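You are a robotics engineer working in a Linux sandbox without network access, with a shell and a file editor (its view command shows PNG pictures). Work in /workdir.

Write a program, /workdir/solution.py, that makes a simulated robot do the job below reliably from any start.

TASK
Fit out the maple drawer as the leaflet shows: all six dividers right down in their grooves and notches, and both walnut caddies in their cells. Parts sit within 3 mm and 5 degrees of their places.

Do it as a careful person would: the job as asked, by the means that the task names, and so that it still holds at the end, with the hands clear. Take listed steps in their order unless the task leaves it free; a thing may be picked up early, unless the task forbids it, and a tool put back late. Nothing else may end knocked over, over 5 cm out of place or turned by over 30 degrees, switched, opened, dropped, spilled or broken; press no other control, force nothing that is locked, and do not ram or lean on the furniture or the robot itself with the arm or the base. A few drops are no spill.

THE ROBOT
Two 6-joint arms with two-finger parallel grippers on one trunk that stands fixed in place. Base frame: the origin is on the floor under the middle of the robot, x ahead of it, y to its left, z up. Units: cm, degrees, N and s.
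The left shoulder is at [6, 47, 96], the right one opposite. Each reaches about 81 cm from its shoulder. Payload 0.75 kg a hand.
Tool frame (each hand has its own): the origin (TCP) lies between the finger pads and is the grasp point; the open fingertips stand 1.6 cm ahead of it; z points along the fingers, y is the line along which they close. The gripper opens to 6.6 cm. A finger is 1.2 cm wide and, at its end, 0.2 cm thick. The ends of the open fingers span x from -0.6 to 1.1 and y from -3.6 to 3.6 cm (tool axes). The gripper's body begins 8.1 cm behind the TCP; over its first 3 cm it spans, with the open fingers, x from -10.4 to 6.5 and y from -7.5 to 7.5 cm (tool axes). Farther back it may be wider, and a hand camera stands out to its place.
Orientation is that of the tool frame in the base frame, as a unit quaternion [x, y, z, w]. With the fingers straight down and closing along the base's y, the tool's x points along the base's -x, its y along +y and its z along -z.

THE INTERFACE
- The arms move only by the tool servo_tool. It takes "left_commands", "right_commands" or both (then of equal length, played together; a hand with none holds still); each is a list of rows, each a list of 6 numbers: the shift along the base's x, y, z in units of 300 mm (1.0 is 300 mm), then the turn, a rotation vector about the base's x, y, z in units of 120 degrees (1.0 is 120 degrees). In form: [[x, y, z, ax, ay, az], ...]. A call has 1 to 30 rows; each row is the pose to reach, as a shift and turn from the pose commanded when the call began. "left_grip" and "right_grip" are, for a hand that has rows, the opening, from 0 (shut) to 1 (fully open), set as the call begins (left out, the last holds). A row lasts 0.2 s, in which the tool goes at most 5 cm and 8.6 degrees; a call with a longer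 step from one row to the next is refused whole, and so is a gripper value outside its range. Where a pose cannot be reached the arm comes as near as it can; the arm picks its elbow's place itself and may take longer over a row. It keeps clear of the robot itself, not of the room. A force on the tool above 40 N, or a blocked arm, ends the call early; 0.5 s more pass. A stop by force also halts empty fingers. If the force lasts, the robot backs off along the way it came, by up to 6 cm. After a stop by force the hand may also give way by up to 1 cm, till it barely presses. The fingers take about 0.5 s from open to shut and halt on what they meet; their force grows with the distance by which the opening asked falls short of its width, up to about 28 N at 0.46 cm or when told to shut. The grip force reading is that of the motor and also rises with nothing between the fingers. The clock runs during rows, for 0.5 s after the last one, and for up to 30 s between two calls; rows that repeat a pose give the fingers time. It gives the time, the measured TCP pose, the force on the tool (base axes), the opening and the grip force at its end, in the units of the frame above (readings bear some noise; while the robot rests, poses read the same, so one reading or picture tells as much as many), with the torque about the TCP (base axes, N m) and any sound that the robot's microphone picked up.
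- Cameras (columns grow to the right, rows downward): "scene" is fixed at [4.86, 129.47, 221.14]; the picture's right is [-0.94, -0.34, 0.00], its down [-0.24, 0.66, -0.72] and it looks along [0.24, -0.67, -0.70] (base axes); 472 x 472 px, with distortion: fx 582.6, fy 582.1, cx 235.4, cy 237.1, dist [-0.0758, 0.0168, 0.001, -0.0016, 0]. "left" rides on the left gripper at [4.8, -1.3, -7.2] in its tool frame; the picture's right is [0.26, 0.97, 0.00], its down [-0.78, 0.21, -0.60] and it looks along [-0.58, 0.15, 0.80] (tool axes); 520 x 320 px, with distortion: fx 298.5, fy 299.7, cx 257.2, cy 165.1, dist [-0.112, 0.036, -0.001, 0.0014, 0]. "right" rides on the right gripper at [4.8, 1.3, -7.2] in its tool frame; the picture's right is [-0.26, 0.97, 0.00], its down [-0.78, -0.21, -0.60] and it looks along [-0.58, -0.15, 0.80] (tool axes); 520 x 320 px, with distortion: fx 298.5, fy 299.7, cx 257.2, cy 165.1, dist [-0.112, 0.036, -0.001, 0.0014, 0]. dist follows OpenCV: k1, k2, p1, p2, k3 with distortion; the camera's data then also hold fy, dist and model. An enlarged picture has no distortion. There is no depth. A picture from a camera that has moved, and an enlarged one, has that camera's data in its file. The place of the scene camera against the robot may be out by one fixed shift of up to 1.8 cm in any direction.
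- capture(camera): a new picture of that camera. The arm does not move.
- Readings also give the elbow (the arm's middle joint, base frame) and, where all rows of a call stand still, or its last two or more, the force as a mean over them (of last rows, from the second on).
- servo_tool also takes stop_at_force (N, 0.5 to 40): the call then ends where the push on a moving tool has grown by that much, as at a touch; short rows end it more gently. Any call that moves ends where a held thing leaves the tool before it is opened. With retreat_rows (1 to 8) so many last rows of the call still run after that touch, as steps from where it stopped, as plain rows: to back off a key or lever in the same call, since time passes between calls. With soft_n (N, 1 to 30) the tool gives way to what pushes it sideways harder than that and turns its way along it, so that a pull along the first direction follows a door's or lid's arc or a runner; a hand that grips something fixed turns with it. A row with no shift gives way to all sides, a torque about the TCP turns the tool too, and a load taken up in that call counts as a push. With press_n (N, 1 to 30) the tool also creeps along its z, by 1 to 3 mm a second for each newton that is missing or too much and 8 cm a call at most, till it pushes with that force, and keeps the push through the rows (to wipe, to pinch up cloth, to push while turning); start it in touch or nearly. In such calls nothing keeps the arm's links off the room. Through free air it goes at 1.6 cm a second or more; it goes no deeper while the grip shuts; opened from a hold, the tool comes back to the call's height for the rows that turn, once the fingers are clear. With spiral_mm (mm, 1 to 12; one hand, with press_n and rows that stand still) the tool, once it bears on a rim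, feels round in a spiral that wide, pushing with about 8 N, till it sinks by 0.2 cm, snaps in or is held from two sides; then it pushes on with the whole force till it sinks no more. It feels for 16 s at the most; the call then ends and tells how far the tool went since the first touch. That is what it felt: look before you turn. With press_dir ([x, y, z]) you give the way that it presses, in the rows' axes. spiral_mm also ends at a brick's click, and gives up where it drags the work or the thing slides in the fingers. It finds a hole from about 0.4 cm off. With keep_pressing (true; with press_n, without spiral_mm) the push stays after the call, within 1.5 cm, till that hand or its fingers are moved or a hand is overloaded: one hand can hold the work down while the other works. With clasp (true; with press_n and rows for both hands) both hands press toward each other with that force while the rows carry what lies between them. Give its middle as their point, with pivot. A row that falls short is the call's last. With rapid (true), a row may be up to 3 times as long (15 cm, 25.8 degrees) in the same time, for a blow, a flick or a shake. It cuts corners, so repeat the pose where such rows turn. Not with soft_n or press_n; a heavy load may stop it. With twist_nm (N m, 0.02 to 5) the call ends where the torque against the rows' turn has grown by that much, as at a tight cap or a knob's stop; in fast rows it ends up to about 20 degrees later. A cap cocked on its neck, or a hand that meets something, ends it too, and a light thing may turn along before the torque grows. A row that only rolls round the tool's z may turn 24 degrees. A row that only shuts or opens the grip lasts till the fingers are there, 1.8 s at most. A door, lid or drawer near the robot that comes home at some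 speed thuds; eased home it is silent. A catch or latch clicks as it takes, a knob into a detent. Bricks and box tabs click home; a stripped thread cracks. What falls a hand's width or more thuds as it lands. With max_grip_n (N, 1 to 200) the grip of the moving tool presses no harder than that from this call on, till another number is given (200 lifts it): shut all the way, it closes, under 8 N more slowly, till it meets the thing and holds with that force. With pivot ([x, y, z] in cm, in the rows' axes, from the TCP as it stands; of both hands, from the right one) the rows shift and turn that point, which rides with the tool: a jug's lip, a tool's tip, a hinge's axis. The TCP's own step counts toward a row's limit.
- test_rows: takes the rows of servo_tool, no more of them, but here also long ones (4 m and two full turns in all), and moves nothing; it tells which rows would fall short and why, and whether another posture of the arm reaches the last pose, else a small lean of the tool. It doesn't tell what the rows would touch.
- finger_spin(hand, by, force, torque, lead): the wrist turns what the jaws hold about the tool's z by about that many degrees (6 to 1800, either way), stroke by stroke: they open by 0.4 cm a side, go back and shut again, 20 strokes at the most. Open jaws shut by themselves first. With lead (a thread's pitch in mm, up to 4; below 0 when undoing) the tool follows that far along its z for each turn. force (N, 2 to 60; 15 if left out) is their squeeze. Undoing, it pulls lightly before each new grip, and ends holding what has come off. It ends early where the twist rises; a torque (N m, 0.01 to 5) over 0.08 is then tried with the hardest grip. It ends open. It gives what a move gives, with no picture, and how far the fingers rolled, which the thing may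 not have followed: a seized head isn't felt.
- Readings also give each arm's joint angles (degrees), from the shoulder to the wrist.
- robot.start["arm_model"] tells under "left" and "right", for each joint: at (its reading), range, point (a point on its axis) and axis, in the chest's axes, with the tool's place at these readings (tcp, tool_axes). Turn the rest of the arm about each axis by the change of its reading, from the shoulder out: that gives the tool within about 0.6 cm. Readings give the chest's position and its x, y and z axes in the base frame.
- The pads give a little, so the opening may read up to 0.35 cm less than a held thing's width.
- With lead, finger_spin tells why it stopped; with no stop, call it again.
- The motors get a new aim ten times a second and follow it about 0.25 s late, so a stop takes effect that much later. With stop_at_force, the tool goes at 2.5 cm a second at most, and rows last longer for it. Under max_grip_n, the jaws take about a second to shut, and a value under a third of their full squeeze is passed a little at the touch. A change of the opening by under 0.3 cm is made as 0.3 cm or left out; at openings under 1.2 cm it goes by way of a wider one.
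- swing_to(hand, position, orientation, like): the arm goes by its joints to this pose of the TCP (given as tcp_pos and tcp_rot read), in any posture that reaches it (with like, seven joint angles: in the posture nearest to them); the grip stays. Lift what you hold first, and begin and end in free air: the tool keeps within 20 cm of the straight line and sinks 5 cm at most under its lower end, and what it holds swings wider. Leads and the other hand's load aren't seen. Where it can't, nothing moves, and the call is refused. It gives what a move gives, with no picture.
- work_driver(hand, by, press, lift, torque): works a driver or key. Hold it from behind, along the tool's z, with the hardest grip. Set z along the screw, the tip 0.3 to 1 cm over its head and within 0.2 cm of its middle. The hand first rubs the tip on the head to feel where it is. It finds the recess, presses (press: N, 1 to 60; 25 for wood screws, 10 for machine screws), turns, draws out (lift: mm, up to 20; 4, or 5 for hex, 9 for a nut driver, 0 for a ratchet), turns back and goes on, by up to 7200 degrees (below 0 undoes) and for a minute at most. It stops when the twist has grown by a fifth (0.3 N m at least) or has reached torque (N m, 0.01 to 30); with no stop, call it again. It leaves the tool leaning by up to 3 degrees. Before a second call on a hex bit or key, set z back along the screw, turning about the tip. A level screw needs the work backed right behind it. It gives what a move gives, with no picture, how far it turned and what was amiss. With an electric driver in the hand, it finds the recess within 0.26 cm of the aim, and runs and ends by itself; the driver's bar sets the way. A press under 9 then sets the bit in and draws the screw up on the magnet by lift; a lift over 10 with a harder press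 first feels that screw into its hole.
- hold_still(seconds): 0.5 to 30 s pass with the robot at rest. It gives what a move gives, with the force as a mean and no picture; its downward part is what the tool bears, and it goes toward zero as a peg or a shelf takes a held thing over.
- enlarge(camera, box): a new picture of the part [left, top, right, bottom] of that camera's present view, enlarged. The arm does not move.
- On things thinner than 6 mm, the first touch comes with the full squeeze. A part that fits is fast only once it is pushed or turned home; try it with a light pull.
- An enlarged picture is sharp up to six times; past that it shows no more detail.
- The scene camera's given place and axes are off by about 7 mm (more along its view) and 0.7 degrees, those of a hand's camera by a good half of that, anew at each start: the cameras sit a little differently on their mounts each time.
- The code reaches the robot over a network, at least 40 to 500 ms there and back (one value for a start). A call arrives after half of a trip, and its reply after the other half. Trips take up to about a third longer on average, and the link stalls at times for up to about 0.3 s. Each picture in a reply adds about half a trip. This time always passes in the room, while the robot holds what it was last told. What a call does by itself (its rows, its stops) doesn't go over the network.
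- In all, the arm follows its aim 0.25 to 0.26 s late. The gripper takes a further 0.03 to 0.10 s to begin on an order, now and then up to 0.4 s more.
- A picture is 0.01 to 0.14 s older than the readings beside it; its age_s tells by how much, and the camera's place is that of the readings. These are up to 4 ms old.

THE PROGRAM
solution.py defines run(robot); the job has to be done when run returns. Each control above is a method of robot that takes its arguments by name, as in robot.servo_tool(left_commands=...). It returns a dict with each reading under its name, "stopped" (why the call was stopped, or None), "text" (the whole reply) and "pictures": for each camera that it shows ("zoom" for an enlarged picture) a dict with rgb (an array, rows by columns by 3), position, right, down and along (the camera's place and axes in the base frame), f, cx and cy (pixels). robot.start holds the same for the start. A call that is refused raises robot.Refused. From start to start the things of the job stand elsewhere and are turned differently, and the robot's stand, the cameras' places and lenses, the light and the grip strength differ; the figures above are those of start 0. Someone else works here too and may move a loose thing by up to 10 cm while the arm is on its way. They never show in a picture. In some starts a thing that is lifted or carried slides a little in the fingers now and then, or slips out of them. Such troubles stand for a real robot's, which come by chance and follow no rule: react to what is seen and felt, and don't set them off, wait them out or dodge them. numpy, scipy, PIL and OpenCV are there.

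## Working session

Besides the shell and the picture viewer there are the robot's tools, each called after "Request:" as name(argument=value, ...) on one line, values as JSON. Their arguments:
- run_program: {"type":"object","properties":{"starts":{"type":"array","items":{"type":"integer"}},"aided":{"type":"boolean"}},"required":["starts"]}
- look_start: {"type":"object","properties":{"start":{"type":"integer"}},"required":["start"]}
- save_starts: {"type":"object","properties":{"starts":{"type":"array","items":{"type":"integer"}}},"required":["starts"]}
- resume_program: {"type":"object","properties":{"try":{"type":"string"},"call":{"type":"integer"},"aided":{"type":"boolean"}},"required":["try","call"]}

Start 0 reads:
time_s: 0.0
left_tcp_pos: [33.2, 70.85, 99.74]
left_tcp_rot: [-0.002, 1.0, -0.009, -0.011]
left_force: [0.1, -0.1, 1.3]
left_wrist_torque: [0.03, -0.02, -0.01]
left_opening: 6.6
left_gripper_force: 0.2
left_joint angles: [-41.3, 2.6, 0.0, 98.9, 0.0, 80.1, -41.1]
left_elbow: [11.5, 51.82, 125.68]
right_tcp_pos: [26.96, -10.48, 107.28]
right_tcp_rot: [-0.003, 1.0, -0.009, -0.005]
right_force: [0.7, -0.6, -0.1]
right_wrist_torque: [0.02, -0.02, -0.03]
right_opening: 6.6
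right_gripper_force: 0.1
right_joint angles: [60.1, 13.4, 0.0, 70.0, 0.1, 97.8, 59.8]
right_elbow: [12.31, -36.01, 123.8]
chest position: [-0.02, 0.01, 95.99]
chest axes: [[1.0, 0.0, 0.0], [0.0, 1.0, 0.0], [0.0, 0.0, 1.0]]
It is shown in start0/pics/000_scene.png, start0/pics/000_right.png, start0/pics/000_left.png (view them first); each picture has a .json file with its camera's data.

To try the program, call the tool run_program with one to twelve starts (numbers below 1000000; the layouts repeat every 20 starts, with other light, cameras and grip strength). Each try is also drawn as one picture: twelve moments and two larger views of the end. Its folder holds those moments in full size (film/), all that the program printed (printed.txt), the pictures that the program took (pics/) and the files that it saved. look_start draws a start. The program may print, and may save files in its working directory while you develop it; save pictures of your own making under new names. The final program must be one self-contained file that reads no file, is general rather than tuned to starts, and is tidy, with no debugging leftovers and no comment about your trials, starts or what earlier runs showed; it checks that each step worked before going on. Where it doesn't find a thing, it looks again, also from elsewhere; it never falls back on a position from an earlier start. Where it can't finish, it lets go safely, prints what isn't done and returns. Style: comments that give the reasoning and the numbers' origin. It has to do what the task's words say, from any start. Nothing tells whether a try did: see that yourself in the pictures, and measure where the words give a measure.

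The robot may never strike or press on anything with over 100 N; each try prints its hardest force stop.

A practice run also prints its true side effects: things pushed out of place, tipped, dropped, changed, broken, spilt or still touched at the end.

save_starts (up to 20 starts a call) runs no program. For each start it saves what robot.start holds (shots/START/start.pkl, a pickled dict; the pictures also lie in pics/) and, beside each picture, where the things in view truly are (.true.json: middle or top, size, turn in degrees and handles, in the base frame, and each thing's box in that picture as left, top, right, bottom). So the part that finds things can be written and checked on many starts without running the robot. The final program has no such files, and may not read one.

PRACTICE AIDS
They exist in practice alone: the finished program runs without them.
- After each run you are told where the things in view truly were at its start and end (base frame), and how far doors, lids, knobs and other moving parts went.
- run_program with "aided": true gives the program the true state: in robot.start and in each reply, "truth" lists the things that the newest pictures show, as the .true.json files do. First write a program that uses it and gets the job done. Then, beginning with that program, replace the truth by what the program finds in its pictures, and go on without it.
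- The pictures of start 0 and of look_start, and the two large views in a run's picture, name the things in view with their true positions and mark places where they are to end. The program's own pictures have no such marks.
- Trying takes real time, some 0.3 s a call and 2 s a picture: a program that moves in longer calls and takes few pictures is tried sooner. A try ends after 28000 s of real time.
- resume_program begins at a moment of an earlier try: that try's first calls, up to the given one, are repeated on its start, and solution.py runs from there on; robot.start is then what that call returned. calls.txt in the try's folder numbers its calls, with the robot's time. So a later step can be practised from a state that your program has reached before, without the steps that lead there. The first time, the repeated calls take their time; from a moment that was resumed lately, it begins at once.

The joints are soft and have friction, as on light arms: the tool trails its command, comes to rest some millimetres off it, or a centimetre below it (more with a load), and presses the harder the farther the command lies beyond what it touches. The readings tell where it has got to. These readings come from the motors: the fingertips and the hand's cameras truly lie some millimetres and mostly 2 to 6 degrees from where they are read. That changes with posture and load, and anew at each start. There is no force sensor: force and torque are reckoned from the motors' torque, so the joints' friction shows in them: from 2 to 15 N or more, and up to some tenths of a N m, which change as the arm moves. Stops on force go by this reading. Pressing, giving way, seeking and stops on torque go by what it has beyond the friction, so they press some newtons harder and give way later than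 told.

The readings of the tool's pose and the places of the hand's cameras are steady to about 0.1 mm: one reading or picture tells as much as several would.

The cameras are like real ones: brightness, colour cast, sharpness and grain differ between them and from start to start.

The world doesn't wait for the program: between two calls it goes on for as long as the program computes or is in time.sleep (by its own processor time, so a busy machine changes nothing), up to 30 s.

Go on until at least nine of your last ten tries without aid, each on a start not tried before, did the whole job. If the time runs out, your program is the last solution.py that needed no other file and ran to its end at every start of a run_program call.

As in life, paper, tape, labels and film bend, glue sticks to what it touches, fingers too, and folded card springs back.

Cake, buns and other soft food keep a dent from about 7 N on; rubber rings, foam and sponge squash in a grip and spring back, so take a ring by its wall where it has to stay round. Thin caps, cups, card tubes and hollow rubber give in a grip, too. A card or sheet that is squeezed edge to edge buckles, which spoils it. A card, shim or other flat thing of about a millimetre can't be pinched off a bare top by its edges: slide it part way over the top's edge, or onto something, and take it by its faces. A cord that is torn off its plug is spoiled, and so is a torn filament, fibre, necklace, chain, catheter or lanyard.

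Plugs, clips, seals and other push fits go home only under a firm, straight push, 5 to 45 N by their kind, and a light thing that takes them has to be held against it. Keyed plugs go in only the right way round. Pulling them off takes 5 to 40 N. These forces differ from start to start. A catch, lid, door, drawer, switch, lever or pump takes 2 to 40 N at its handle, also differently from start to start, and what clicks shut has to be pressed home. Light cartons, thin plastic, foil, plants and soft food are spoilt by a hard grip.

```bash
cd /workdir; ls -laR . | head -50; cat start0/pics/*.json; nproc; free -g; python3 -V
```

```text
.:
total 16
drwxr-xr-x  4 agent agent 4096 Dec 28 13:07 .
drwxr-xr-x 22 root  root  4096 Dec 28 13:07 ..
drwxr-xr-x  2 agent agent 4096 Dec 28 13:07 pics
drwxr-xr-x  3 agent agent 4096 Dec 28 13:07 start0

./pics:
total 8
drwxr-xr-x 2 agent agent 4096 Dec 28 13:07 .
drwxr-xr-x 4 agent agent 4096 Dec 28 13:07 ..

./start0:
total 12
drwxr-xr-x 3 agent agent 4096 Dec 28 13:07 .
drwxr-xr-x 4 agent agent 4096 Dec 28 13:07 ..
drwxr-xr-x 2 agent agent 4096 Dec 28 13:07 pics

./start0/pics:
total 792
drwxr-xr-x 2 agent agent   4096 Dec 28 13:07 .
drwxr-xr-x 3 agent agent   4096 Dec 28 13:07 ..
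-rw-r--r-- 1 agent agent    272 Jan  1  1970 000_left.json
-rw-r--r-- 1 agent agent 199812 Jan  1  1970 000_left.png
-rw-r--r-- 1 agent agent    273 Jan  1  1970 000_right.json
-rw-r--r-- 1 agent agent 214666 Jan  1  1970 000_right.png
-rw-r--r-- 1 agent agent    275 Jan  1  1970 000_scene.json
-rw-r--r-- 1 agent agent 371490 Jan  1  1970 000_scene.png
{"position": [28.48, 69.7, 107.09], "right": [-0.2588, 0.9659, -0.0113], "down": [0.7871, 0.2177, 0.5771], "along": [0.5598, 0.1405, -0.8167], "f": 298.5, "cx": 257.2, "cy": 165.1, "fy": 299.7, "dist": [-0.112, 0.036, -0.001, 0.0014, 0], "model": "radial", "age_s": 0.036}{"position": [22.19, -9.05, 114.58], "right": [0.2515, 0.9677, -0.0186], "down": [0.7827, -0.192, 0.5921], "along": [0.5695, -0.1634, -0.8056], "f": 298.5, "cx": 257.2, "cy": 165.1, "fy": 299.7, "dist": [-0.112, 0.036, -0.001, 0.0014, 0], "model": "radial", "age_s": 0.035}{"position": [4.86, 129.47, 221.14], "right": [-0.9417, -0.3364, 0.0], "down": [-0.2351, 0.6581, -0.7153], "along": [0.2407, -0.6736, -0.6988], "f": 582.6, "cx": 235.4, "cy": 237.1, "fy": 582.1, "dist": [-0.0758, 0.0168, 0.001, -0.0016, 0], "model": "radial", "age_s": 0.021}2
               total        used        free      shared  buff/cache   available
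Mem:               3           0           3           0           0           3
Swap:              0           0           0
Python 3.13.15
```

View /workdir/start0/pics/000_scene.png

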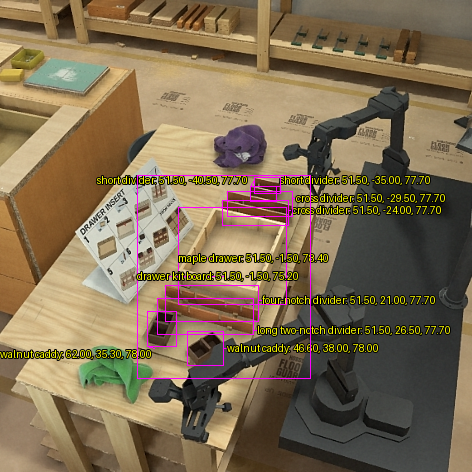

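View /workdir/start0/pics/000_right.png

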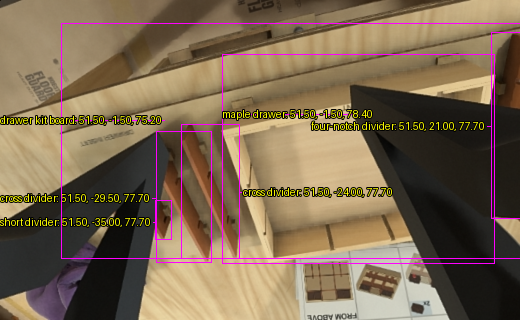

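View /workdir/start0/pics/000_left.png

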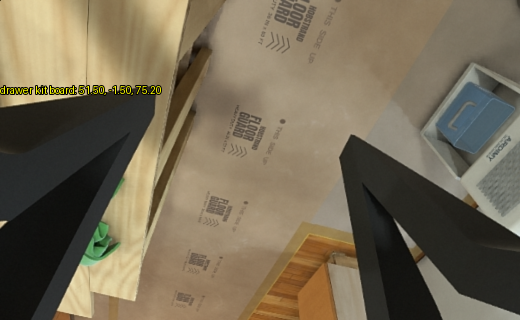

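Request:
save_starts(starts=[0,1,2,3,4,5,6,7,8,9,10,11,12,13,14,15,16,17,18,19])

```text
shots/0: start.pkl, pics/000_scene.true.json, pics/000_right.true.json, pics/000_left.true.json
shots/1: start.pkl, pics/000_scene.true.json, pics/000_right.true.json, pics/000_left.true.json
shots/2: start.pkl, pics/000_scene.true.json, pics/000_right.true.json, pics/000_left.true.json
shots/3: start.pkl, pics/000_scene.true.json, pics/000_right.true.json, pics/000_left.true.json
shots/4: start.pkl, pics/000_scene.true.json, pics/000_right.true.json, pics/000_left.true.json
shots/5: start.pkl, pics/000_scene.true.json, pics/000_right.true.json, pics/000_left.true.json
shots/6: start.pkl, pics/000_scene.true.json, pics/000_right.true.json, pics/000_left.true.json
shots/7: start.pkl, pics/000_scene.true.json, pics/000_right.true.json, pics/000_left.true.json
shots/8: start.pkl, pics/000_scene.true.json, pics/000_right.true.json, pics/000_left.true.json
shots/9: start.pkl, pics/000_scene.true.json, pics/000_right.true.json, pics/000_left.true.json
shots/10: start.pkl, pics/000_scene.true.json, pics/000_right.true.json, pics/000_left.true.json
shots/11: start.pkl, pics/000_scene.true.json, pics/000_right.true.json, pics/000_left.true.json
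shots/12: start.pkl, pics/000_scene.true.json, pics/000_right.true.json, pics/000_left.true.json
shots/13: start.pkl, pics/000_scene.true.json, pics/000_right.true.json, pics/000_left.true.json
shots/14: start.pkl, pics/000_scene.true.json, pics/000_right.true.json, pics/000_left.true.json
shots/15: start.pkl, pics/000_scene.true.json, pics/000_right.true.json, pics/000_left.true.json
shots/16: start.pkl, pics/000_scene.true.json, pics/000_right.true.json, pics/000_left.true.json
shots/17: start.pkl, pics/000_scene.true.json, pics/000_right.true.json, pics/000_left.true.json
shots/18: start.pkl, pics/000_scene.true.json, pics/000_right.true.json, pics/000_left.true.json
shots/19: start.pkl, pics/000_scene.true.json, pics/000_right.true.json, pics/000_left.true.json
```

Request:
look_start(start=1)

```text
time_s: 0.0
left_tcp_pos: [26.74, 11.26, 107.41]
left_tcp_rot: [0.001, 1.0, 0.01, -0.005]
left_force: [0.3, 0.2, -0.4]
left_wrist_torque: [0.01, 0.04, 0.01]
left_opening: 6.6
left_gripper_force: 0.1
left_joint angles: [59.9, 11.7, 0.0, 72.1, 0.0, 97.4, 59.7]
left_elbow: [11.98, 36.7, 124.2]
right_tcp_pos: [32.51, -13.7, 100.49]
right_tcp_rot: [-0.002, 1.0, -0.009, -0.007]
right_force: [0.3, 0.2, -0.2]
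right_wrist_torque: [-0.01, 0.0, 0.03]
right_opening: 6.6
right_gripper_force: 0.1
right_joint angles: [51.4, 14.3, 0.0, 81.7, 0.1, 85.3, 51.2]
right_elbow: [14.21, -36.7, 123.6]
chest position: [-0.0, -0.01, 96.02]
chest axes: [[1.0, 0.0, 0.0], [0.0, 1.0, 0.0], [0.0, 0.0, 1.0]]
pictures: runs/002_start1/pics/000_scene.png, runs/002_start1/pics/000_right.png, runs/002_start1/pics/000_left.png
```

```bash
cd /workdir; cat shots/0/pics/000_scene.true.json; echo; python3 -c "
import pickle
d=pickle.load(open('shots/0/start.pkl','rb'))
for k,v in d.items():
    if k=='pictures':
        for c,p in v.items(): print(c,{a:(b if a!='rgb' else b.shape) for a,b in p.items()})
    else: print(k,v)
"
```

```text
{"time_s": 0.0, "things": [{"name": "four-notch divider", "centre": [51.5, 21.0, 77.7], "size": [31.3, 0.6, 5.0], "yaw": 0.0, "tilt": 0, "foot_top_z": [75.2, 80.2], "box": [165, 285, 258, 321]}, {"name": "long two-notch divider", "centre": [51.5, 26.5, 77.7], "size": [31.3, 0.6, 5.0], "yaw": 0.0, "tilt": 0, "foot_top_z": [75.2, 80.2], "box": [157, 298, 253, 334]}, {"name": "cross divider", "centre": [51.5, -24.0, 77.7], "size": [25.3, 0.6, 5.0], "yaw": 0.0, "tilt": 0, "foot_top_z": [75.2, 80.2], "box": [222, 200, 288, 225]}, {"name": "short divider", "centre": [51.5, -35.0, 77.7], "size": [10.1, 0.6, 5.0], "yaw": 0.0, "tilt": 0, "foot_top_z": [75.2, 80.2], "box": [250, 186, 276, 201]}, {"name": "walnut caddy", "centre": [46.6, 38.0, 78.0], "size": [9.3, 5.6, 5.6], "yaw": 57.0, "tilt": 0, "foot_top_z": [75.2, 80.8], "box": [187, 331, 223, 365]}, {"name": "cross divider", "centre": [51.5, -29.5, 77.7], "size": [25.3, 0.6, 5.0], "yaw": 0.0, "tilt": 0, "foot_top_z": [75.2, 80.2], "box": [227, 191, 292, 216]}, {"name": "short divider", "centre": [51.5, -40.5, 77.7], "size": [10.1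, 0.6, 5.0], "yaw": 0.0, "tilt": 0, "foot_top_z": [75.2, 80.2], "box": [254, 177, 280, 193]}, {"name": "walnut caddy", "centre": [62.0, 35.3, 78.0], "size": [9.3, 5.6, 5.6], "yaw": -86.0, "tilt": 0, "foot_top_z": [75.2, 80.8], "box": [147, 311, 176, 346]}, {"name": "maple drawer", "centre": [51.5, -1.5, 78.4], "size": [33.0, 27.0, 6.4], "yaw": -90.0, "tilt": 0, "foot_top_z": [75.2, 81.6], "box": [178, 207, 286, 304]}, {"name": "drawer kit board", "centre": [51.5, -1.5, 75.2], "size": [88.0, 32.0, 2.4], "yaw": -90.0, "tilt": 0, "foot_top_z": [74.0, 76.4], "box": [137, 175, 310, 378]}]}
stopped None
text time_s: 0.0
left_tcp_pos: [33.2, 70.85, 99.74]
left_tcp_rot: [-0.002, 1.0, -0.009, -0.011]
left_force: [0.1, -0.1, 1.3]
left_wrist_torque: [0.03, -0.02, -0.01]
left_opening: 6.6
left_gripper_force: 0.2
left_joint angles: [-41.3, 2.6, 0.0, 98.9, 0.0, 80.1, -41.1]
left_elbow: [11.5, 51.82, 125.68]
right_tcp_pos: [26.96, -10.48, 107.28]
right_tcp_rot: [-0.003, 1.0, -0.009, -0.005]
right_force: [0.7, -0.6, -0.1]
right_wrist_torque: [0.02, -0.02, -0.03]
right_opening: 6.6
right_gripper_force: 0.1
right_joint angles: [60.1, 13.4, 0.0, 70.0, 0.1, 97.8, 59.8]
right_elbow: [12.31, -36.01, 123.8]
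chest position: [-0.02, 0.01, 95.99]
chest axes: [[1.0, 0.0, 0.0], [0.0, 1.0, 0.0], [0.0, 0.0, 1.0]]
time_s 0.0
left_tcp_pos [33.2, 70.85, 99.74]
left_tcp_rot [-0.002, 1.0, -0.009, -0.011]
left_force [0.1, -0.1, 1.3]
left_wrist_torque [0.03, -0.02, -0.01]
left_opening 6.6
left_gripper_force 0.2
left_joint angles [-41.3, 2.6, 0.0, 98.9, 0.0, 80.1, -41.1]
left_elbow [11.5, 51.82, 125.68]
right_tcp_pos [26.96, -10.48, 107.28]
right_tcp_rot [-0.003, 1.0, -0.009, -0.005]
right_force [0.7, -0.6, -0.1]
right_wrist_torque [0.02, -0.02, -0.03]
right_opening 6.6
right_gripper_force 0.1
right_joint angles [60.1, 13.4, 0.0, 70.0, 0.1, 97.8, 59.8]
right_elbow [12.31, -36.01, 123.8]
chest position [-0.02, 0.01, 95.99]
chest axes [[1.0, 0.0, 0.0], [0.0, 1.0, 0.0], [0.0, 0.0, 1.0]]
scene {'position': array([  4.86, 129.47, 221.14]), 'right': array([-0.9417, -0.3364,  0.    ]), 'down': array([-0.2351,  0.6581, -0.7153]), 'along': array([ 0.2407, -0.6736, -0.6988]), 'f': 582.6, 'cx': 235.4, 'cy': 237.1, 'fy': 582.1, 'dist': array([-0.0758,  0.0168,  0.001 , -0.0016,  0.    ]), 'model': 'radial', 'age_s': 0.021, 'rgb': (472, 472, 3)}
right {'position': array([ 22.19,  -9.05, 114.58]), 'right': array([ 0.2515,  0.9677, -0.0186]), 'down': array([ 0.7827, -0.192 ,  0.5921]), 'along': array([ 0.5695, -0.1634, -0.8056]), 'f': 298.5, 'cx': 257.2, 'cy': 165.1, 'fy': 299.7, 'dist': array([-0.112 ,  0.036 , -0.001 ,  0.0014,  0.    ]), 'model': 'radial', 'age_s': 0.035, 'rgb': (320, 520, 3)}
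left {'position': array([ 28.48,  69.7 , 107.09]), 'right': array([-0.2588,  0.9659, -0.0113]), 'down': array([0.7871, 0.2177, 0.5771]), 'along': array([ 0.5598,  0.1405, -0.8167]), 'f': 298.5, 'cx': 257.2, 'cy': 165.1, 'fy': 299.7, 'dist': array([-0.112 ,  0.036 , -0.001 ,  0.0014,  0.    ]), 'model': 'radial', 'age_s': 0.036, 'rgb': (320, 520, 3)}
arm_model {'left': {'at': [-41.28, 2.65, 0.0, 98.87, -0.04, 80.1, -41.1], 'range': [[-175.0, 175.0], [-104.0, 70.0], [0.0, 0.0], [2.0, 178.0], [-175.0, 175.0], [-105.0, 126.0], [-175.0, 175.0]], 'point': [[6.0, 47.0, -4.8], [6.0, 47.0, 0.0], [6.0, 47.0, 0.0], [11.51, 51.84, 29.69], [26.24, 64.77, 25.7], [33.6, 71.23, 23.7], [33.38, 71.04, 13.23]], 'axis': [[0.0, 0.0, -1.0], [-0.6598, 0.7515, 0.0], [0.0, 0.0, 0.0], [-0.6598, 0.7515, 0.0], [-0.7363, -0.6465, 0.1996], [-0.6597, 0.7516, 0.0006], [0.0216, 0.0181, 0.9996]], 'slides': [False, False, False, False, False, False, False], 'tcp': [33.18, 70.87, 3.74], 'tool_axes': [[-0.9998, -0.0037, 0.0209], [-0.0041, 0.9998, -0.018], [-0.0208, -0.0181, -0.9996]]}, 'right': {'at': [60.13, 13.37, 0.0, 69.99, 0.06, 97.83, 59.78], 'range': [[-175.0, 175.0], [-104.0, 70.0], [0.0, 0.0], [2.0, 178.0], [-175.0, 175.0], [-105.0, 126.0], [-175.0, 175.0]], 'point': [[6.0, -47.0, -4.81], [6.0, -47.0, 0.0], [6.0, -47.0, 0.0], [12.34, -35.96, 27.81], [22.23, -18.73, 30.12], [27.18, -10.12, 31.28], [27.06, -10.3, 20.8]], 'axis': [[0.0, 0.0, 1.0], [-0.8672, 0.498, 0.0], [0.0, 0.0, 0.0], [-0.8672, 0.498, 0.0], [0.4946, 0.8614, 0.1156], [-0.8672, 0.4979, 0.001], [-0.0112, -0.0176, -0.9998]], 'slides': [False, False, False, False, False, False, False], 'tcp': [26.96, -10.47, 11.31], 'tool_axes': [[-0.9999, -0.0055, 0.0105], [-0.0057, 0.9998, -0.0176], [-0.0104, -0.0176, -0.9998]]}}
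```

```bash
cd /workdir; python3 -c "
import json
for s in range(20):
    d=json.load(open(f'shots/{s}/pics/000_scene.true.json'))
    print(s)
    L=d if isinstance(d,list) else d.get('things',d)
    for t in L: print('   ',{k:v for k,v in t.items() if k!='box'})
" | cut -c1-220 | head -130
```

```text
0
    {'name': 'four-notch divider', 'centre': [51.5, 21.0, 77.7], 'size': [31.3, 0.6, 5.0], 'yaw': 0.0, 'tilt': 0, 'foot_top_z': [75.2, 80.2]}
    {'name': 'long two-notch divider', 'centre': [51.5, 26.5, 77.7], 'size': [31.3, 0.6, 5.0], 'yaw': 0.0, 'tilt': 0, 'foot_top_z': [75.2, 80.2]}
    {'name': 'cross divider', 'centre': [51.5, -24.0, 77.7], 'size': [25.3, 0.6, 5.0], 'yaw': 0.0, 'tilt': 0, 'foot_top_z': [75.2, 80.2]}
    {'name': 'short divider', 'centre': [51.5, -35.0, 77.7], 'size': [10.1, 0.6, 5.0], 'yaw': 0.0, 'tilt': 0, 'foot_top_z': [75.2, 80.2]}
    {'name': 'walnut caddy', 'centre': [46.6, 38.0, 78.0], 'size': [9.3, 5.6, 5.6], 'yaw': 57.0, 'tilt': 0, 'foot_top_z': [75.2, 80.8]}
    {'name': 'cross divider', 'centre': [51.5, -29.5, 77.7], 'size': [25.3, 0.6, 5.0], 'yaw': 0.0, 'tilt': 0, 'foot_top_z': [75.2, 80.2]}
    {'name': 'short divider', 'centre': [51.5, -40.5, 77.7], 'size': [10.1, 0.6, 5.0], 'yaw': 0.0, 'tilt': 0, 'foot_top_z': [75.2, 80.2]}
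    {'name': 'walnut caddy', 'centre': [62.0, 35.3, 78.0], 'size': [9.3, 5.6, 5.6], 'yaw': -86.0, 'tilt': 0, 'foot_top_z': [75.2, 80.8]}
    {'name': 'maple drawer', 'centre': [51.5, -1.5, 78.4], 'size': [33.0, 27.0, 6.4], 'yaw': -90.0, 'tilt': 0, 'foot_top_z': [75.2, 81.6]}
    {'name': 'drawer kit board', 'centre': [51.5, -1.5, 75.2], 'size': [88.0, 32.0, 2.4], 'yaw': -90.0, 'tilt': 0, 'foot_top_z': [74.0, 76.4]}
1
    {'name': 'four-notch divider', 'centre': [41.5, 21.0, 77.7], 'size': [31.3, 0.6, 5.0], 'yaw': 0.0, 'tilt': 0, 'foot_top_z': [75.2, 80.2]}
    {'name': 'long two-notch divider', 'centre': [41.5, 26.5, 77.7], 'size': [31.3, 0.6, 5.0], 'yaw': 0.0, 'tilt': 0, 'foot_top_z': [75.2, 80.2]}
    {'name': 'cross divider', 'centre': [41.5, -24.0, 77.7], 'size': [25.3, 0.6, 5.0], 'yaw': 0.0, 'tilt': 0, 'foot_top_z': [75.2, 80.2]}
    {'name': 'short divider', 'centre': [41.5, -35.0, 77.7], 'size': [10.1, 0.6, 5.0], 'yaw': 0.0, 'tilt': 0, 'foot_top_z': [75.2, 80.2]}
    {'name': 'walnut caddy', 'centre': [33.3, 36.6, 78.0], 'size': [9.3, 5.6, 5.6], 'yaw': 150.0, 'tilt': 0, 'foot_top_z': [75.2, 80.8]}
    {'name': 'cross divider', 'centre': [41.5, -29.5, 77.7], 'size': [25.3, 0.6, 5.0], 'yaw': 0.0, 'tilt': 0, 'foot_top_z': [75.2, 80.2]}
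    {'name': 'short divider', 'centre': [41.5, -40.5, 77.7], 'size': [10.1, 0.6, 5.0], 'yaw': 0.0, 'tilt': 0, 'foot_top_z': [75.2, 80.2]}
    {'name': 'walnut caddy', 'centre': [57.2, 36.0, 78.0], 'size': [9.3, 5.6, 5.6], 'yaw': -149.0, 'tilt': 0, 'foot_top_z': [75.2, 80.8]}
    {'name': 'maple drawer', 'centre': [41.5, -1.5, 78.4], 'size': [33.0, 27.0, 6.4], 'yaw': -90.0, 'tilt': 0, 'foot_top_z': [75.2, 81.6]}
    {'name': 'drawer kit board', 'centre': [41.5, -1.5, 75.2], 'size': [88.0, 32.0, 2.4], 'yaw': -90.0, 'tilt': 0, 'foot_top_z': [74.0, 76.4]}
2
    {'name': 'four-notch divider', 'centre': [36.5, 31.0, 77.7], 'size': [31.3, 0.6, 5.0], 'yaw': 0.0, 'tilt': 0, 'foot_top_z': [75.2, 80.2]}
    {'name': 'long two-notch divider', 'centre': [36.5, 36.5, 77.7], 'size': [31.3, 0.6, 5.0], 'yaw': 0.0, 'tilt': 0, 'foot_top_z': [75.2, 80.2]}
    {'name': 'cross divider', 'centre': [36.5, -14.0, 77.7], 'size': [25.3, 0.6, 5.0], 'yaw': 0.0, 'tilt': 0, 'foot_top_z': [75.2, 80.2]}
    {'name': 'short divider', 'centre': [36.5, -25.0, 77.7], 'size': [10.1, 0.6, 5.0], 'yaw': 0.0, 'tilt': 0, 'foot_top_z': [75.2, 80.2]}
    {'name': 'walnut caddy', 'centre': [29.0, 50.1, 78.0], 'size': [9.3, 5.6, 5.6], 'yaw': 70.0, 'tilt': 0, 'foot_top_z': [75.2, 80.8]}
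    {'name': 'cross divider', 'centre': [36.5, -19.5, 77.7], 'size': [25.3, 0.6, 5.0], 'yaw': 0.0, 'tilt': 0, 'foot_top_z': [75.2, 80.2]}
    {'name': 'short divider', 'centre': [36.5, -30.5, 77.7], 'size': [10.1, 0.6, 5.0], 'yaw': 0.0, 'tilt': 0, 'foot_top_z': [75.2, 80.2]}
    {'name': 'walnut caddy', 'centre': [41.0, 44.8, 78.0], 'size': [9.3, 5.6, 5.6], 'yaw': 60.0, 'tilt': 0, 'foot_top_z': [75.2, 80.8]}
    {'name': 'maple drawer', 'centre': [36.5, 8.5, 78.4], 'size': [33.0, 27.0, 6.4], 'yaw': -90.0, 'tilt': 0, 'foot_top_z': [75.2, 81.6]}
    {'name': 'drawer kit board', 'centre': [36.5, 8.5, 75.2], 'size': [88.0, 32.0, 2.4], 'yaw': -90.0, 'tilt': 0, 'foot_top_z': [74.0, 76.4]}
    {'name': 'drawer leaflet', 'centre': [69.5, 15.9, 87.3], 'size': [42.0, 19.3, 26.5], 'yaw': -80.0, 'tilt': 0, 'foot_top_z': [74.0, 100.5]}
3
    {'name': 'four-notch divider', 'centre': [41.5, 21.0, 77.7], 'size': [31.3, 0.6, 5.0], 'yaw': 0.0, 'tilt': 0, 'foot_top_z': [75.2, 80.2]}
    {'name': 'long two-notch divider', 'centre': [41.5, 26.5, 77.7], 'size': [31.3, 0.6, 5.0], 'yaw': 0.0, 'tilt': 0, 'foot_top_z': [75.2, 80.2]}
    {'name': 'cross divider', 'centre': [41.5, -24.0, 77.7], 'size': [25.3, 0.6, 5.0], 'yaw': 0.0, 'tilt': 0, 'foot_top_z': [75.2, 80.2]}
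    {'name': 'short divider', 'centre': [41.5, -35.0, 77.7], 'size': [10.1, 0.6, 5.0], 'yaw': 0.0, 'tilt': 0, 'foot_top_z': [75.2, 80.2]}
    {'name': 'walnut caddy', 'centre': [30.7, 36.8, 78.0], 'size': [9.3, 5.6, 5.6], 'yaw': -89.0, 'tilt': 0, 'foot_top_z': [75.2, 80.8]}
    {'name': 'cross divider', 'centre': [41.5, -29.5, 77.7], 'size': [25.3, 0.6, 5.0], 'yaw': 0.0, 'tilt': 0, 'foot_top_z': [75.2, 80.2]}
    {'name': 'short divider', 'centre': [41.5, -40.5, 77.7], 'size': [10.1, 0.6, 5.0], 'yaw': 0.0, 'tilt': 0, 'foot_top_z': [75.2, 80.2]}
    {'name': 'walnut caddy', 'centre': [51.2, 39.7, 78.0], 'size': [9.3, 5.6, 5.6], 'yaw': 47.0, 'tilt': 0, 'foot_top_z': [75.2, 80.8]}
    {'name': 'maple drawer', 'centre': [41.5, -1.5, 78.4], 'size': [33.0, 27.0, 6.4], 'yaw': -90.0, 'tilt': 0, 'foot_top_z': [75.2, 81.6]}
    {'name': 'drawer kit board', 'centre': [41.5, -1.5, 75.2], 'size': [88.0, 32.0, 2.4], 'yaw': -90.0, 'tilt': 0, 'foot_top_z': [74.0, 76.4]}
    {'name': 'drawer leaflet', 'centre': [70.4, -2.8, 87.3], 'size': [42.0, 19.3, 26.5], 'yaw': -91.0, 'tilt': 0, 'foot_top_z': [74.0, 100.5]}
4
    {'name': 'four-notch divider', 'centre': [36.5, 21.0, 77.7], 'size': [31.3, 0.6, 5.0], 'yaw': 0.0, 'tilt': 0, 'foot_top_z': [75.2, 80.2]}
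    {'name': 'long two-notch divider', 'centre': [36.5, 26.5, 77.7], 'size': [31.3, 0.6, 5.0], 'yaw': 0.0, 'tilt': 0, 'foot_top_z': [75.2, 80.2]}
    {'name': 'cross divider', 'centre': [36.5, -24.0, 77.7], 'size': [25.3, 0.6, 5.0], 'yaw': 0.0, 'tilt': 0, 'foot_top_z': [75.2, 80.2]}
    {'name': 'short divider', 'centre': [36.5, -35.0, 77.7], 'size': [10.1, 0.6, 5.0], 'yaw': 0.0, 'tilt': 0, 'foot_top_z': [75.2, 80.2]}
    {'name': 'walnut caddy', 'centre': [39.0, 34.2, 78.0], 'size': [9.3, 5.6, 5.6], 'yaw': -43.0, 'tilt': 0, 'foot_top_z': [75.2, 80.8]}
    {'name': 'cross divider', 'centre': [36.5, -29.5, 77.7], 'size': [25.3, 0.6, 5.0], 'yaw': 0.0, 'tilt': 0, 'foot_top_z': [75.2, 80.2]}
    {'name': 'short divider', 'centre': [36.5, -40.5, 77.7], 'size': [10.1, 0.6, 5.0], 'yaw': 0.0, 'tilt': 0, 'foot_top_z': [75.2, 80.2]}
    {'name': 'walnut caddy', 'centre': [50.7, 34.8, 78.0], 'size': [9.3, 5.6, 5.6], 'yaw': 121.0, 'tilt': 0, 'foot_top_z': [75.2, 80.8]}
    {'name': 'maple drawer', 'centre': [36.5, -1.5, 78.4], 'size': [33.0, 27.0, 6.4], 'yaw': -90.0, 'tilt': 0, 'foot_top_z': [75.2, 81.6]}
    {'name': 'drawer kit board', 'centre': [36.5, -1.5, 75.2], 'size': [88.0, 32.0, 2.4], 'yaw': -90.0, 'tilt': 0, 'foot_top_z': [74.0, 76.4]}
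    {'name': 'drawer leaflet', 'centre': [71.3, -11.5, 87.3], 'size': [42.0, 19.3, 26.5], 'yaw': -69.0, 'tilt': 0, 'foot_top_z': [74.0, 100.5]}
5
    {'name': 'four-notch divider', 'centre': [36.5, 21.0, 77.7], 'size': [31.3, 0.6, 5.0], 'yaw': 0.0, 'tilt': 0, 'foot_top_z': [75.2, 80.2]}
    {'name': 'long two-notch divider', 'centre': [36.5, 26.5, 77.7], 'size': [31.3, 0.6, 5.0], 'yaw': 0.0, 'tilt': 0, 'foot_top_z': [75.2, 80.2]}
    {'name': 'cross divider', 'centre': [36.5, -24.0, 77.7], 'size': [25.3, 0.6, 5.0], 'yaw': 0.0, 'tilt': 0, 'foot_top_z': [75.2, 80.2]}
    {'name': 'short divider', 'centre': [36.5, -35.0, 77.7], 'size': [10.1, 0.6, 5.0], 'yaw': 0.0, 'tilt': 0, 'foot_top_z': [75.2, 80.2]}
    {'name': 'walnut caddy', 'centre': [29.6, 40.7, 78.0], 'size': [9.3, 5.6, 5.6], 'yaw': 136.0, 'tilt': 0, 'foot_top_z': [75.2, 80.8]}
    {'name': 'cross divider', 'centre': [36.5, -29.5, 77.7], 'size': [25.3, 0.6, 5.0], 'yaw': 0.0, 'tilt': 0, 'foot_top_z': [75.2, 80.2]}
    {'name': 'short divider', 'centre': [36.5, -40.5, 77.7], 'size': [10.1, 0.6, 5.0], 'yaw': 0.0, 'tilt': 0, 'foot_top_z': [75.2, 80.2]}
    {'name': 'walnut caddy', 'centre': [48.1, 34.7, 78.0], 'size': [9.3, 5.6, 5.6], 'yaw': -179.0, 'tilt': 0, 'foot_top_z': [75.2, 80.8]}
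    {'name': 'maple drawer', 'centre': [36.5, -1.5, 78.4], 'size': [33.0, 27.0, 6.4], 'yaw': -90.0, 'tilt': 0, 'foot_top_z': [75.2, 81.6]}
    {'name': 'drawer kit board', 'centre': [36.5, -1.5, 75.2], 'size': [88.0, 32.0, 2.4], 'yaw': -90.0, 'tilt': 0, 'foot_top_z': [74.0, 76.4]}
    {'name': 'drawer leaflet', 'centre': [66.7, 6.7, 87.3], 'size': [42.0, 19.3, 26.5], 'yaw': -95.0, 'tilt': 0, 'foot_top_z': [74.0, 100.5]}
6
    {'name': 'four-notch divider', 'centre': [36.5, 36.0, 77.7], 'size': [31.3, 0.6, 5.0], 'yaw': 0.0, 'tilt': 0, 'foot_top_z': [75.2, 80.2]}
    {'name': 'long two-notch divider', 'centre': [36.5, 41.5, 77.7], 'size': [31.3, 0.6, 5.0], 'yaw': 0.0, 'tilt': 0, 'foot_top_z': [75.2, 80.2]}
    {'name': 'cross divider', 'centre': [36.5, -9.0, 77.7], 'size': [25.3, 0.6, 5.0], 'yaw': 0.0, 'tilt': 0, 'foot_top_z': [75.2, 80.2]}
    {'name': 'short divider', 'centre': [36.5, -20.0, 77.7], 'size': [10.1, 0.6, 5.0], 'yaw': 0.0, 'tilt': 0, 'foot_top_z': [75.2, 80.2]}
    {'name': 'walnut caddy', 'centre': [30.1, 49.4, 78.0], 'size': [9.3, 5.6, 5.6], 'yaw': 45.0, 'tilt': 0, 'foot_top_z': [75.2, 80.8]}
    {'name': 'cross divider', 'centre': [36.5, -14.5, 77.7], 'size': [25.3, 0.6, 5.0], 'yaw': 0.0, 'tilt': 0, 'foot_top_z': [75.2, 80.2]}
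    {'name': 'short divider', 'centre': [36.5, -25.5, 77.7], 'size': [10.1, 0.6, 5.0], 'yaw': 0.0, 'tilt': 0, 'foot_top_z': [75.2, 80.2]}
    {'name': 'walnut caddy', 'centre': [44.2, 54.5, 78.0], 'size': [9.3, 5.6, 5.6], 'yaw': -80.0, 'tilt': 0, 'foot_top_z': [75.2, 80.8]}
    {'name': 'maple drawer', 'centre': [36.5, 13.5, 78.4], 'size': [33.0, 27.0, 6.4], 'yaw': -90.0, 'tilt': 0, 'foot_top_z': [75.2, 81.6]}
    {'name': 'drawer kit board', 'centre': [36.5, 13.5, 75.2], 'size': [88.0, 32.0, 2.4], 'yaw': -90.0, 'tilt': 0, 'foot_top_z': [74.0, 76.4]}
    {'name': 'drawer leaflet', 'centre': [68.9, 8.3, 87.3], 'size': [42.0, 19.3, 26.5], 'yaw': -97.0, 'tilt': 0, 'foot_top_z': [74.0, 100.5]}
7
    {'name': 'four-notch divider', 'centre': [41.5, 31.0, 77.7], 'size': [31.3, 0.6, 5.0], 'yaw': 0.0, 'tilt': 0, 'foot_top_z': [75.2, 80.2]}
    {'name': 'long two-notch divider', 'centre': [41.5, 36.5, 77.7], 'size': [31.3, 0.6, 5.0], 'yaw': 0.0, 'tilt': 0, 'foot_top_z': [75.2, 80.2]}
    {'name': 'cross divider', 'centre': [41.5, -14.0, 77.7], 'size': [25.3, 0.6, 5.0], 'yaw': 0.0, 'tilt': 0, 'foot_top_z': [75.2, 80.2]}
    {'name': 'short divider', 'centre': [41.5, -25.0, 77.7], 'size': [10.1, 0.6, 5.0], 'yaw': 0.0, 'tilt': 0, 'foot_top_z': [75.2, 80.2]}
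    {'name': 'walnut caddy', 'centre': [34.8, 53.2, 77.9], 'size': [9.3, 5.6, 5.6], 'yaw': 75.0, 'tilt': 14, 'foot_top_z': [73.9, 81.9]}
    {'name': 'cross divider', 'centre': [41.5, -19.5, 77.7], 'size': [25.3, 0.6, 5.0], 'yaw': 0.0, 'tilt': 0, 'foot_top_z': [75.2, 80.2]}
    {'name': 'short divider', 'centre': [41.5, -30.5, 77.7], 'size': [10.1, 0.6, 5.0], 'yaw': 0.0, 'tilt': 0, 'foot_top_z': [75.2, 80.2]}
    {'name': 'walnut caddy', 'centre': [49.5, 48.6, 78.0], 'size': [9.3, 5.6, 5.6], 'yaw': 16.0, 'tilt': 0, 'foot_top_z': [75.2, 80.8]}
    {'name': 'maple drawer', 'centre': [41.5, 8.5, 78.4], 'size': [33.0, 27.0, 6.4], 'yaw': -90.0, 'tilt': 0, 'foot_top_z': [75.2, 81.6]}
    {'name': 'drawer kit board', 'centre': [41.5, 8.5, 75.2], 'size': [88.0, 32.0, 2.4], 'yaw': -90.0, 'tilt': 0, 'foot_top_z': [74.0, 76.4]}
    {'name': 'polishing cloth', 'centre': [59.9, 62.5, 76.6], 'corners': [[68.1, 67.9, 74.3], [50.4, 69.9, 74.4], [49.9, 58.0, 74.3], [70.0, 57.7, 75.1]], 'top_z': 82.3, 'own_corners': [[65.7, 70.1, 74.4], [61.5, 60.5, 7
8
    {'name': 'four-notch divider', 'centre': [36.5, 26.0, 77.7], 'size': [31.3, 0.6, 5.0], 'yaw': 0.0, 'tilt': 0, 'foot_top_z': [75.2, 80.2]}
    {'name': 'long two-notch divider', 'centre': [36.5, 31.5, 77.7], 'size': [31.3, 0.6, 5.0], 'yaw': 0.0, 'tilt': 0, 'foot_top_z': [75.2, 80.2]}
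    {'name': 'cross divider', 'centre': [36.5, -19.0, 77.7], 'size': [25.3, 0.6, 5.0], 'yaw': 0.0, 'tilt': 0, 'foot_top_z': [75.2, 80.2]}
    {'name': 'short divider', 'centre': [36.5, -30.0, 77.7], 'size': [10.1, 0.6, 5.0], 'yaw': 0.0, 'tilt': 0, 'foot_top_z': [75.2, 80.2]}
    {'name': 'walnut caddy', 'centre': [30.3, 44.2, 78.0], 'size': [9.3, 5.6, 5.6], 'yaw': -125.0, 'tilt': 0, 'foot_top_z': [75.2, 80.8]}
    {'name': 'cross divider', 'centre': [36.5, -24.5, 77.7], 'size': [25.3, 0.6, 5.0], 'yaw': 0.0, 'tilt': 0, 'foot_top_z': [75.2, 80.2]}
    {'name': 'short divider', 'centre': [36.5, -35.5, 77.7], 'size': [10.1, 0.6, 5.0], 'yaw': 0.0, 'tilt': 0, 'foot_top_z': [75.2, 80.2]}
    {'name': 'walnut caddy', 'centre': [47.0, 39.8, 78.0], 'size': [9.3, 5.6, 5.6], 'yaw': -5.0, 'tilt': 0, 'foot_top_z': [75.2, 80.8]}
    {'name': 'maple drawer', 'centre': [36.5, 3.5, 78.4], 'size': [33.0, 27.0, 6.4], 'yaw': -90.0, 'tilt': 0, 'foot_top_z': [75.2, 81.6]}
    {'name': 'drawer kit board', 'centre': [36.5, 3.5, 75.2], 'size': [88.0, 32.0, 2.4], 'yaw': -90.0, 'tilt': 0, 'foot_top_z': [74.0, 76.4]}
    {'name': 'drawer leaflet', 'centre': [70.4, -8.3, 87.3], 'size': [42.0, 19.3, 26.5], 'yaw': -104.0, 'tilt': 0, 'foot_top_z': [74.0, 100.5]}
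9
    {'name': 'four-notch divider', 'centre': [41.5, 21.0, 77.7], 'size': [31.3, 0.6, 5.0], 'yaw': 0.0, 'tilt': 0, 'foot_top_z': [75.2, 80.2]}
    {'name': 'long two-notch divider', 'centre': [41.5, 26.5, 77.7], 'size': [31.3, 0.6, 5.0], 'yaw': 0.0, 'tilt': 0, 'foot_top_z': [75.2, 80.2]}
    {'name': 'cross divider', 'centre': [41.5, -24.0, 77.7], 'size': [25.3, 0.6, 5.0], 'yaw': 0.0, 'tilt': 0, 'foot_top_z': [75.2, 80.2]}
    {'name': 'short divider', 'centre': [41.5, -35.0, 77.7], 'size': [10.1, 0.6, 5.0], 'yaw': 0.0, 'tilt': 0, 'foot_top_z': [75.2, 80.2]}
    {'name': 'walnut caddy', 'centre': [31.9, 41.4, 78.0], 'size': [9.3, 5.6, 5.6], 'yaw': -105.0, 'tilt': 0, 'foot_top_z': [75.2, 80.8]}
    {'name': 'cross divider', 'centre': [41.5, -29.5, 77.7], 'size': [25.3, 0.6, 5.0], 'yaw': 0.0, 'tilt': 0, 'foot_top_z': [75.2, 80.2]}
    {'name': 'short divider', 'centre': [41.5, -40.5, 77.7], 'size': [10.1, 0.6, 5.0], 'yaw': 0.0, 'tilt': 0, 'foot_top_z': [75.2, 80.2]}
    {'name': 'walnut caddy', 'centre': [49.6, 39.9, 78.0], 'size': [9.3, 5.6, 5.6], 'yaw': 95.0, 'tilt': 0, 'foot_top_z': [75.2, 80.8]}
    {'name': 'maple drawer', 'centre': [41.5, -1.5, 78.4], 'size': [33.0, 27.0, 6.4], 'yaw': -90.0, 'tilt': 0, 'foot_top_z': [75.2, 81.6]}
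    {'name': 'drawer kit board', 'centre': [41.5, -1.5, 75.2], 'size': [88.0, 32.0, 2.4], 'yaw': -90.0, 'tilt': 0, 'foot_top_z': [74.0, 76.4]}
10
    {'name': 'four-notch divider', 'centre': [36.5, 26.0, 77.7], 'size': [31.3, 0.6, 5.0], 'yaw': 0.0, 'tilt': 0, 'foot_top_z': [75.2, 80.2]}
    {'name': 'long two-notch divider', 'centre': [36.5, 31.5, 77.7], 'size': [31.3, 0.6, 5.0], 'yaw': 0.0, 'tilt': 0, 'foot_top_z': [75.2, 80.2]}
    {'name': 'cross divider', 'centre': [36.5, -19.0, 77.7], 'size': [25.3, 0.6, 5.0], 'yaw': 0.0, 'tilt': 0, 'foot_top_z': [75.2, 80.2]}
    {'name': 'short divider', 'centre': [36.5, -30.0, 77.7], 'size': [10.1, 0.6, 5.0], 'yaw': 0.0, 'tilt': 0, 'foot_top_z': [75.2, 80.2]}
    {'name': 'walnut caddy', 'centre': [28.5, 47.3, 78.0], 'size': [9.3, 5.6, 5.6], 'yaw': -74.0, 'tilt': 0, 'foot_top_z': [75.2, 80.8]}
    {'name': 'cross divider', 'centre': [36.5, -24.5, 77.7], 'size': [25.3, 0.6, 5.0], 'yaw': 0.0, 'tilt': 0, 'foot_top_z': [75.2, 80.2]}
    {'name': 'short divider', 'centre': [36.5, -35.5, 77.7], 'size': [10.1, 0.6, 5.0], 'yaw': 0.0, 'tilt': 0, 'foot_top_z': [75.2, 80.2]}
    {'name': 'walnut caddy', 'centre': [49.5, 42.6, 78.0], 'size': [9.3, 5.6, 5.6], 'yaw': -117.0, 'tilt': 0, 'foot_top_z': [75.2, 80.8]}
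    {'name': 'maple drawer', 'centre': [36.5, 3.5, 78.4], 'size': [33.0, 27.0, 6.4], 'yaw': -90.0, 'tilt': 0, 'foot_top_z': [75.2, 81.6]}
    {'name': 'drawer kit board', 'centre': [36.5, 3.5, 75.2], 'size': [88.0, 32.0, 2.4], 'yaw': -90.0, 'tilt': 0, 'foot_top_z': [74.0, 76.4]}
11
    {'name': 'four-notch divider', 'centre': [36.5, 16.0, 77.7], 'size': [31.3, 0.6, 5.0], 'yaw': 0.0, 'tilt': 0, 'foot_top_z': [75.2, 80.2]}
```

```bash
cd /workdir; python3 -c "
import json,pickle
for s in range(20):
    d=json.load(open(f'shots/{s}/pics/000_scene.true.json'))
    st=pickle.load(open(f'shots/{s}/start.pkl','rb'))
    print(s, 'L',st['left_tcp_pos'],'R',st['right_tcp_pos'],'scene',st['scene']['position'],st['scene']['along'],st['scene']['f'],st['scene']['rgb'].shape, st['left']['f'])
    for t in d['things']:
        if 'divider' in t['name'] or 'board' in t['name']:
            if t['yaw'] not in (0,-90) or t['tilt']: print('   ODD',t)
            continue
        print('    ',t['name'],t['centre'],t.get('yaw'),t.get('tilt'),t.get('size'))
"
python3 -c "
from PIL import Image
import glob
ims=[Image.open(f'/workdir/shots/{s}/pics/000_scene.png') for s in range(20)]
for k in range(0,20,6):
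    W=Image.new('RGB',(472*3,472*2))
    for i,im in enumerate(ims[k:k+6]): W.paste(im,((i%3)*472,(i//3)*472))
    W.save(f'/workdir/pics/m{k}.png')
"
```

```text
Traceback (most recent call last):
  File "<string>", line 6, in <module>
    print(s, 'L',st['left_tcp_pos'],'R',st['right_tcp_pos'],'scene',st['scene']['position'],st['scene']['along'],st['scene']['f'],st['scene']['rgb'].shape, st['left']['f'])
                                                                    ~~^^^^^^^^^
KeyError: 'scene'
```

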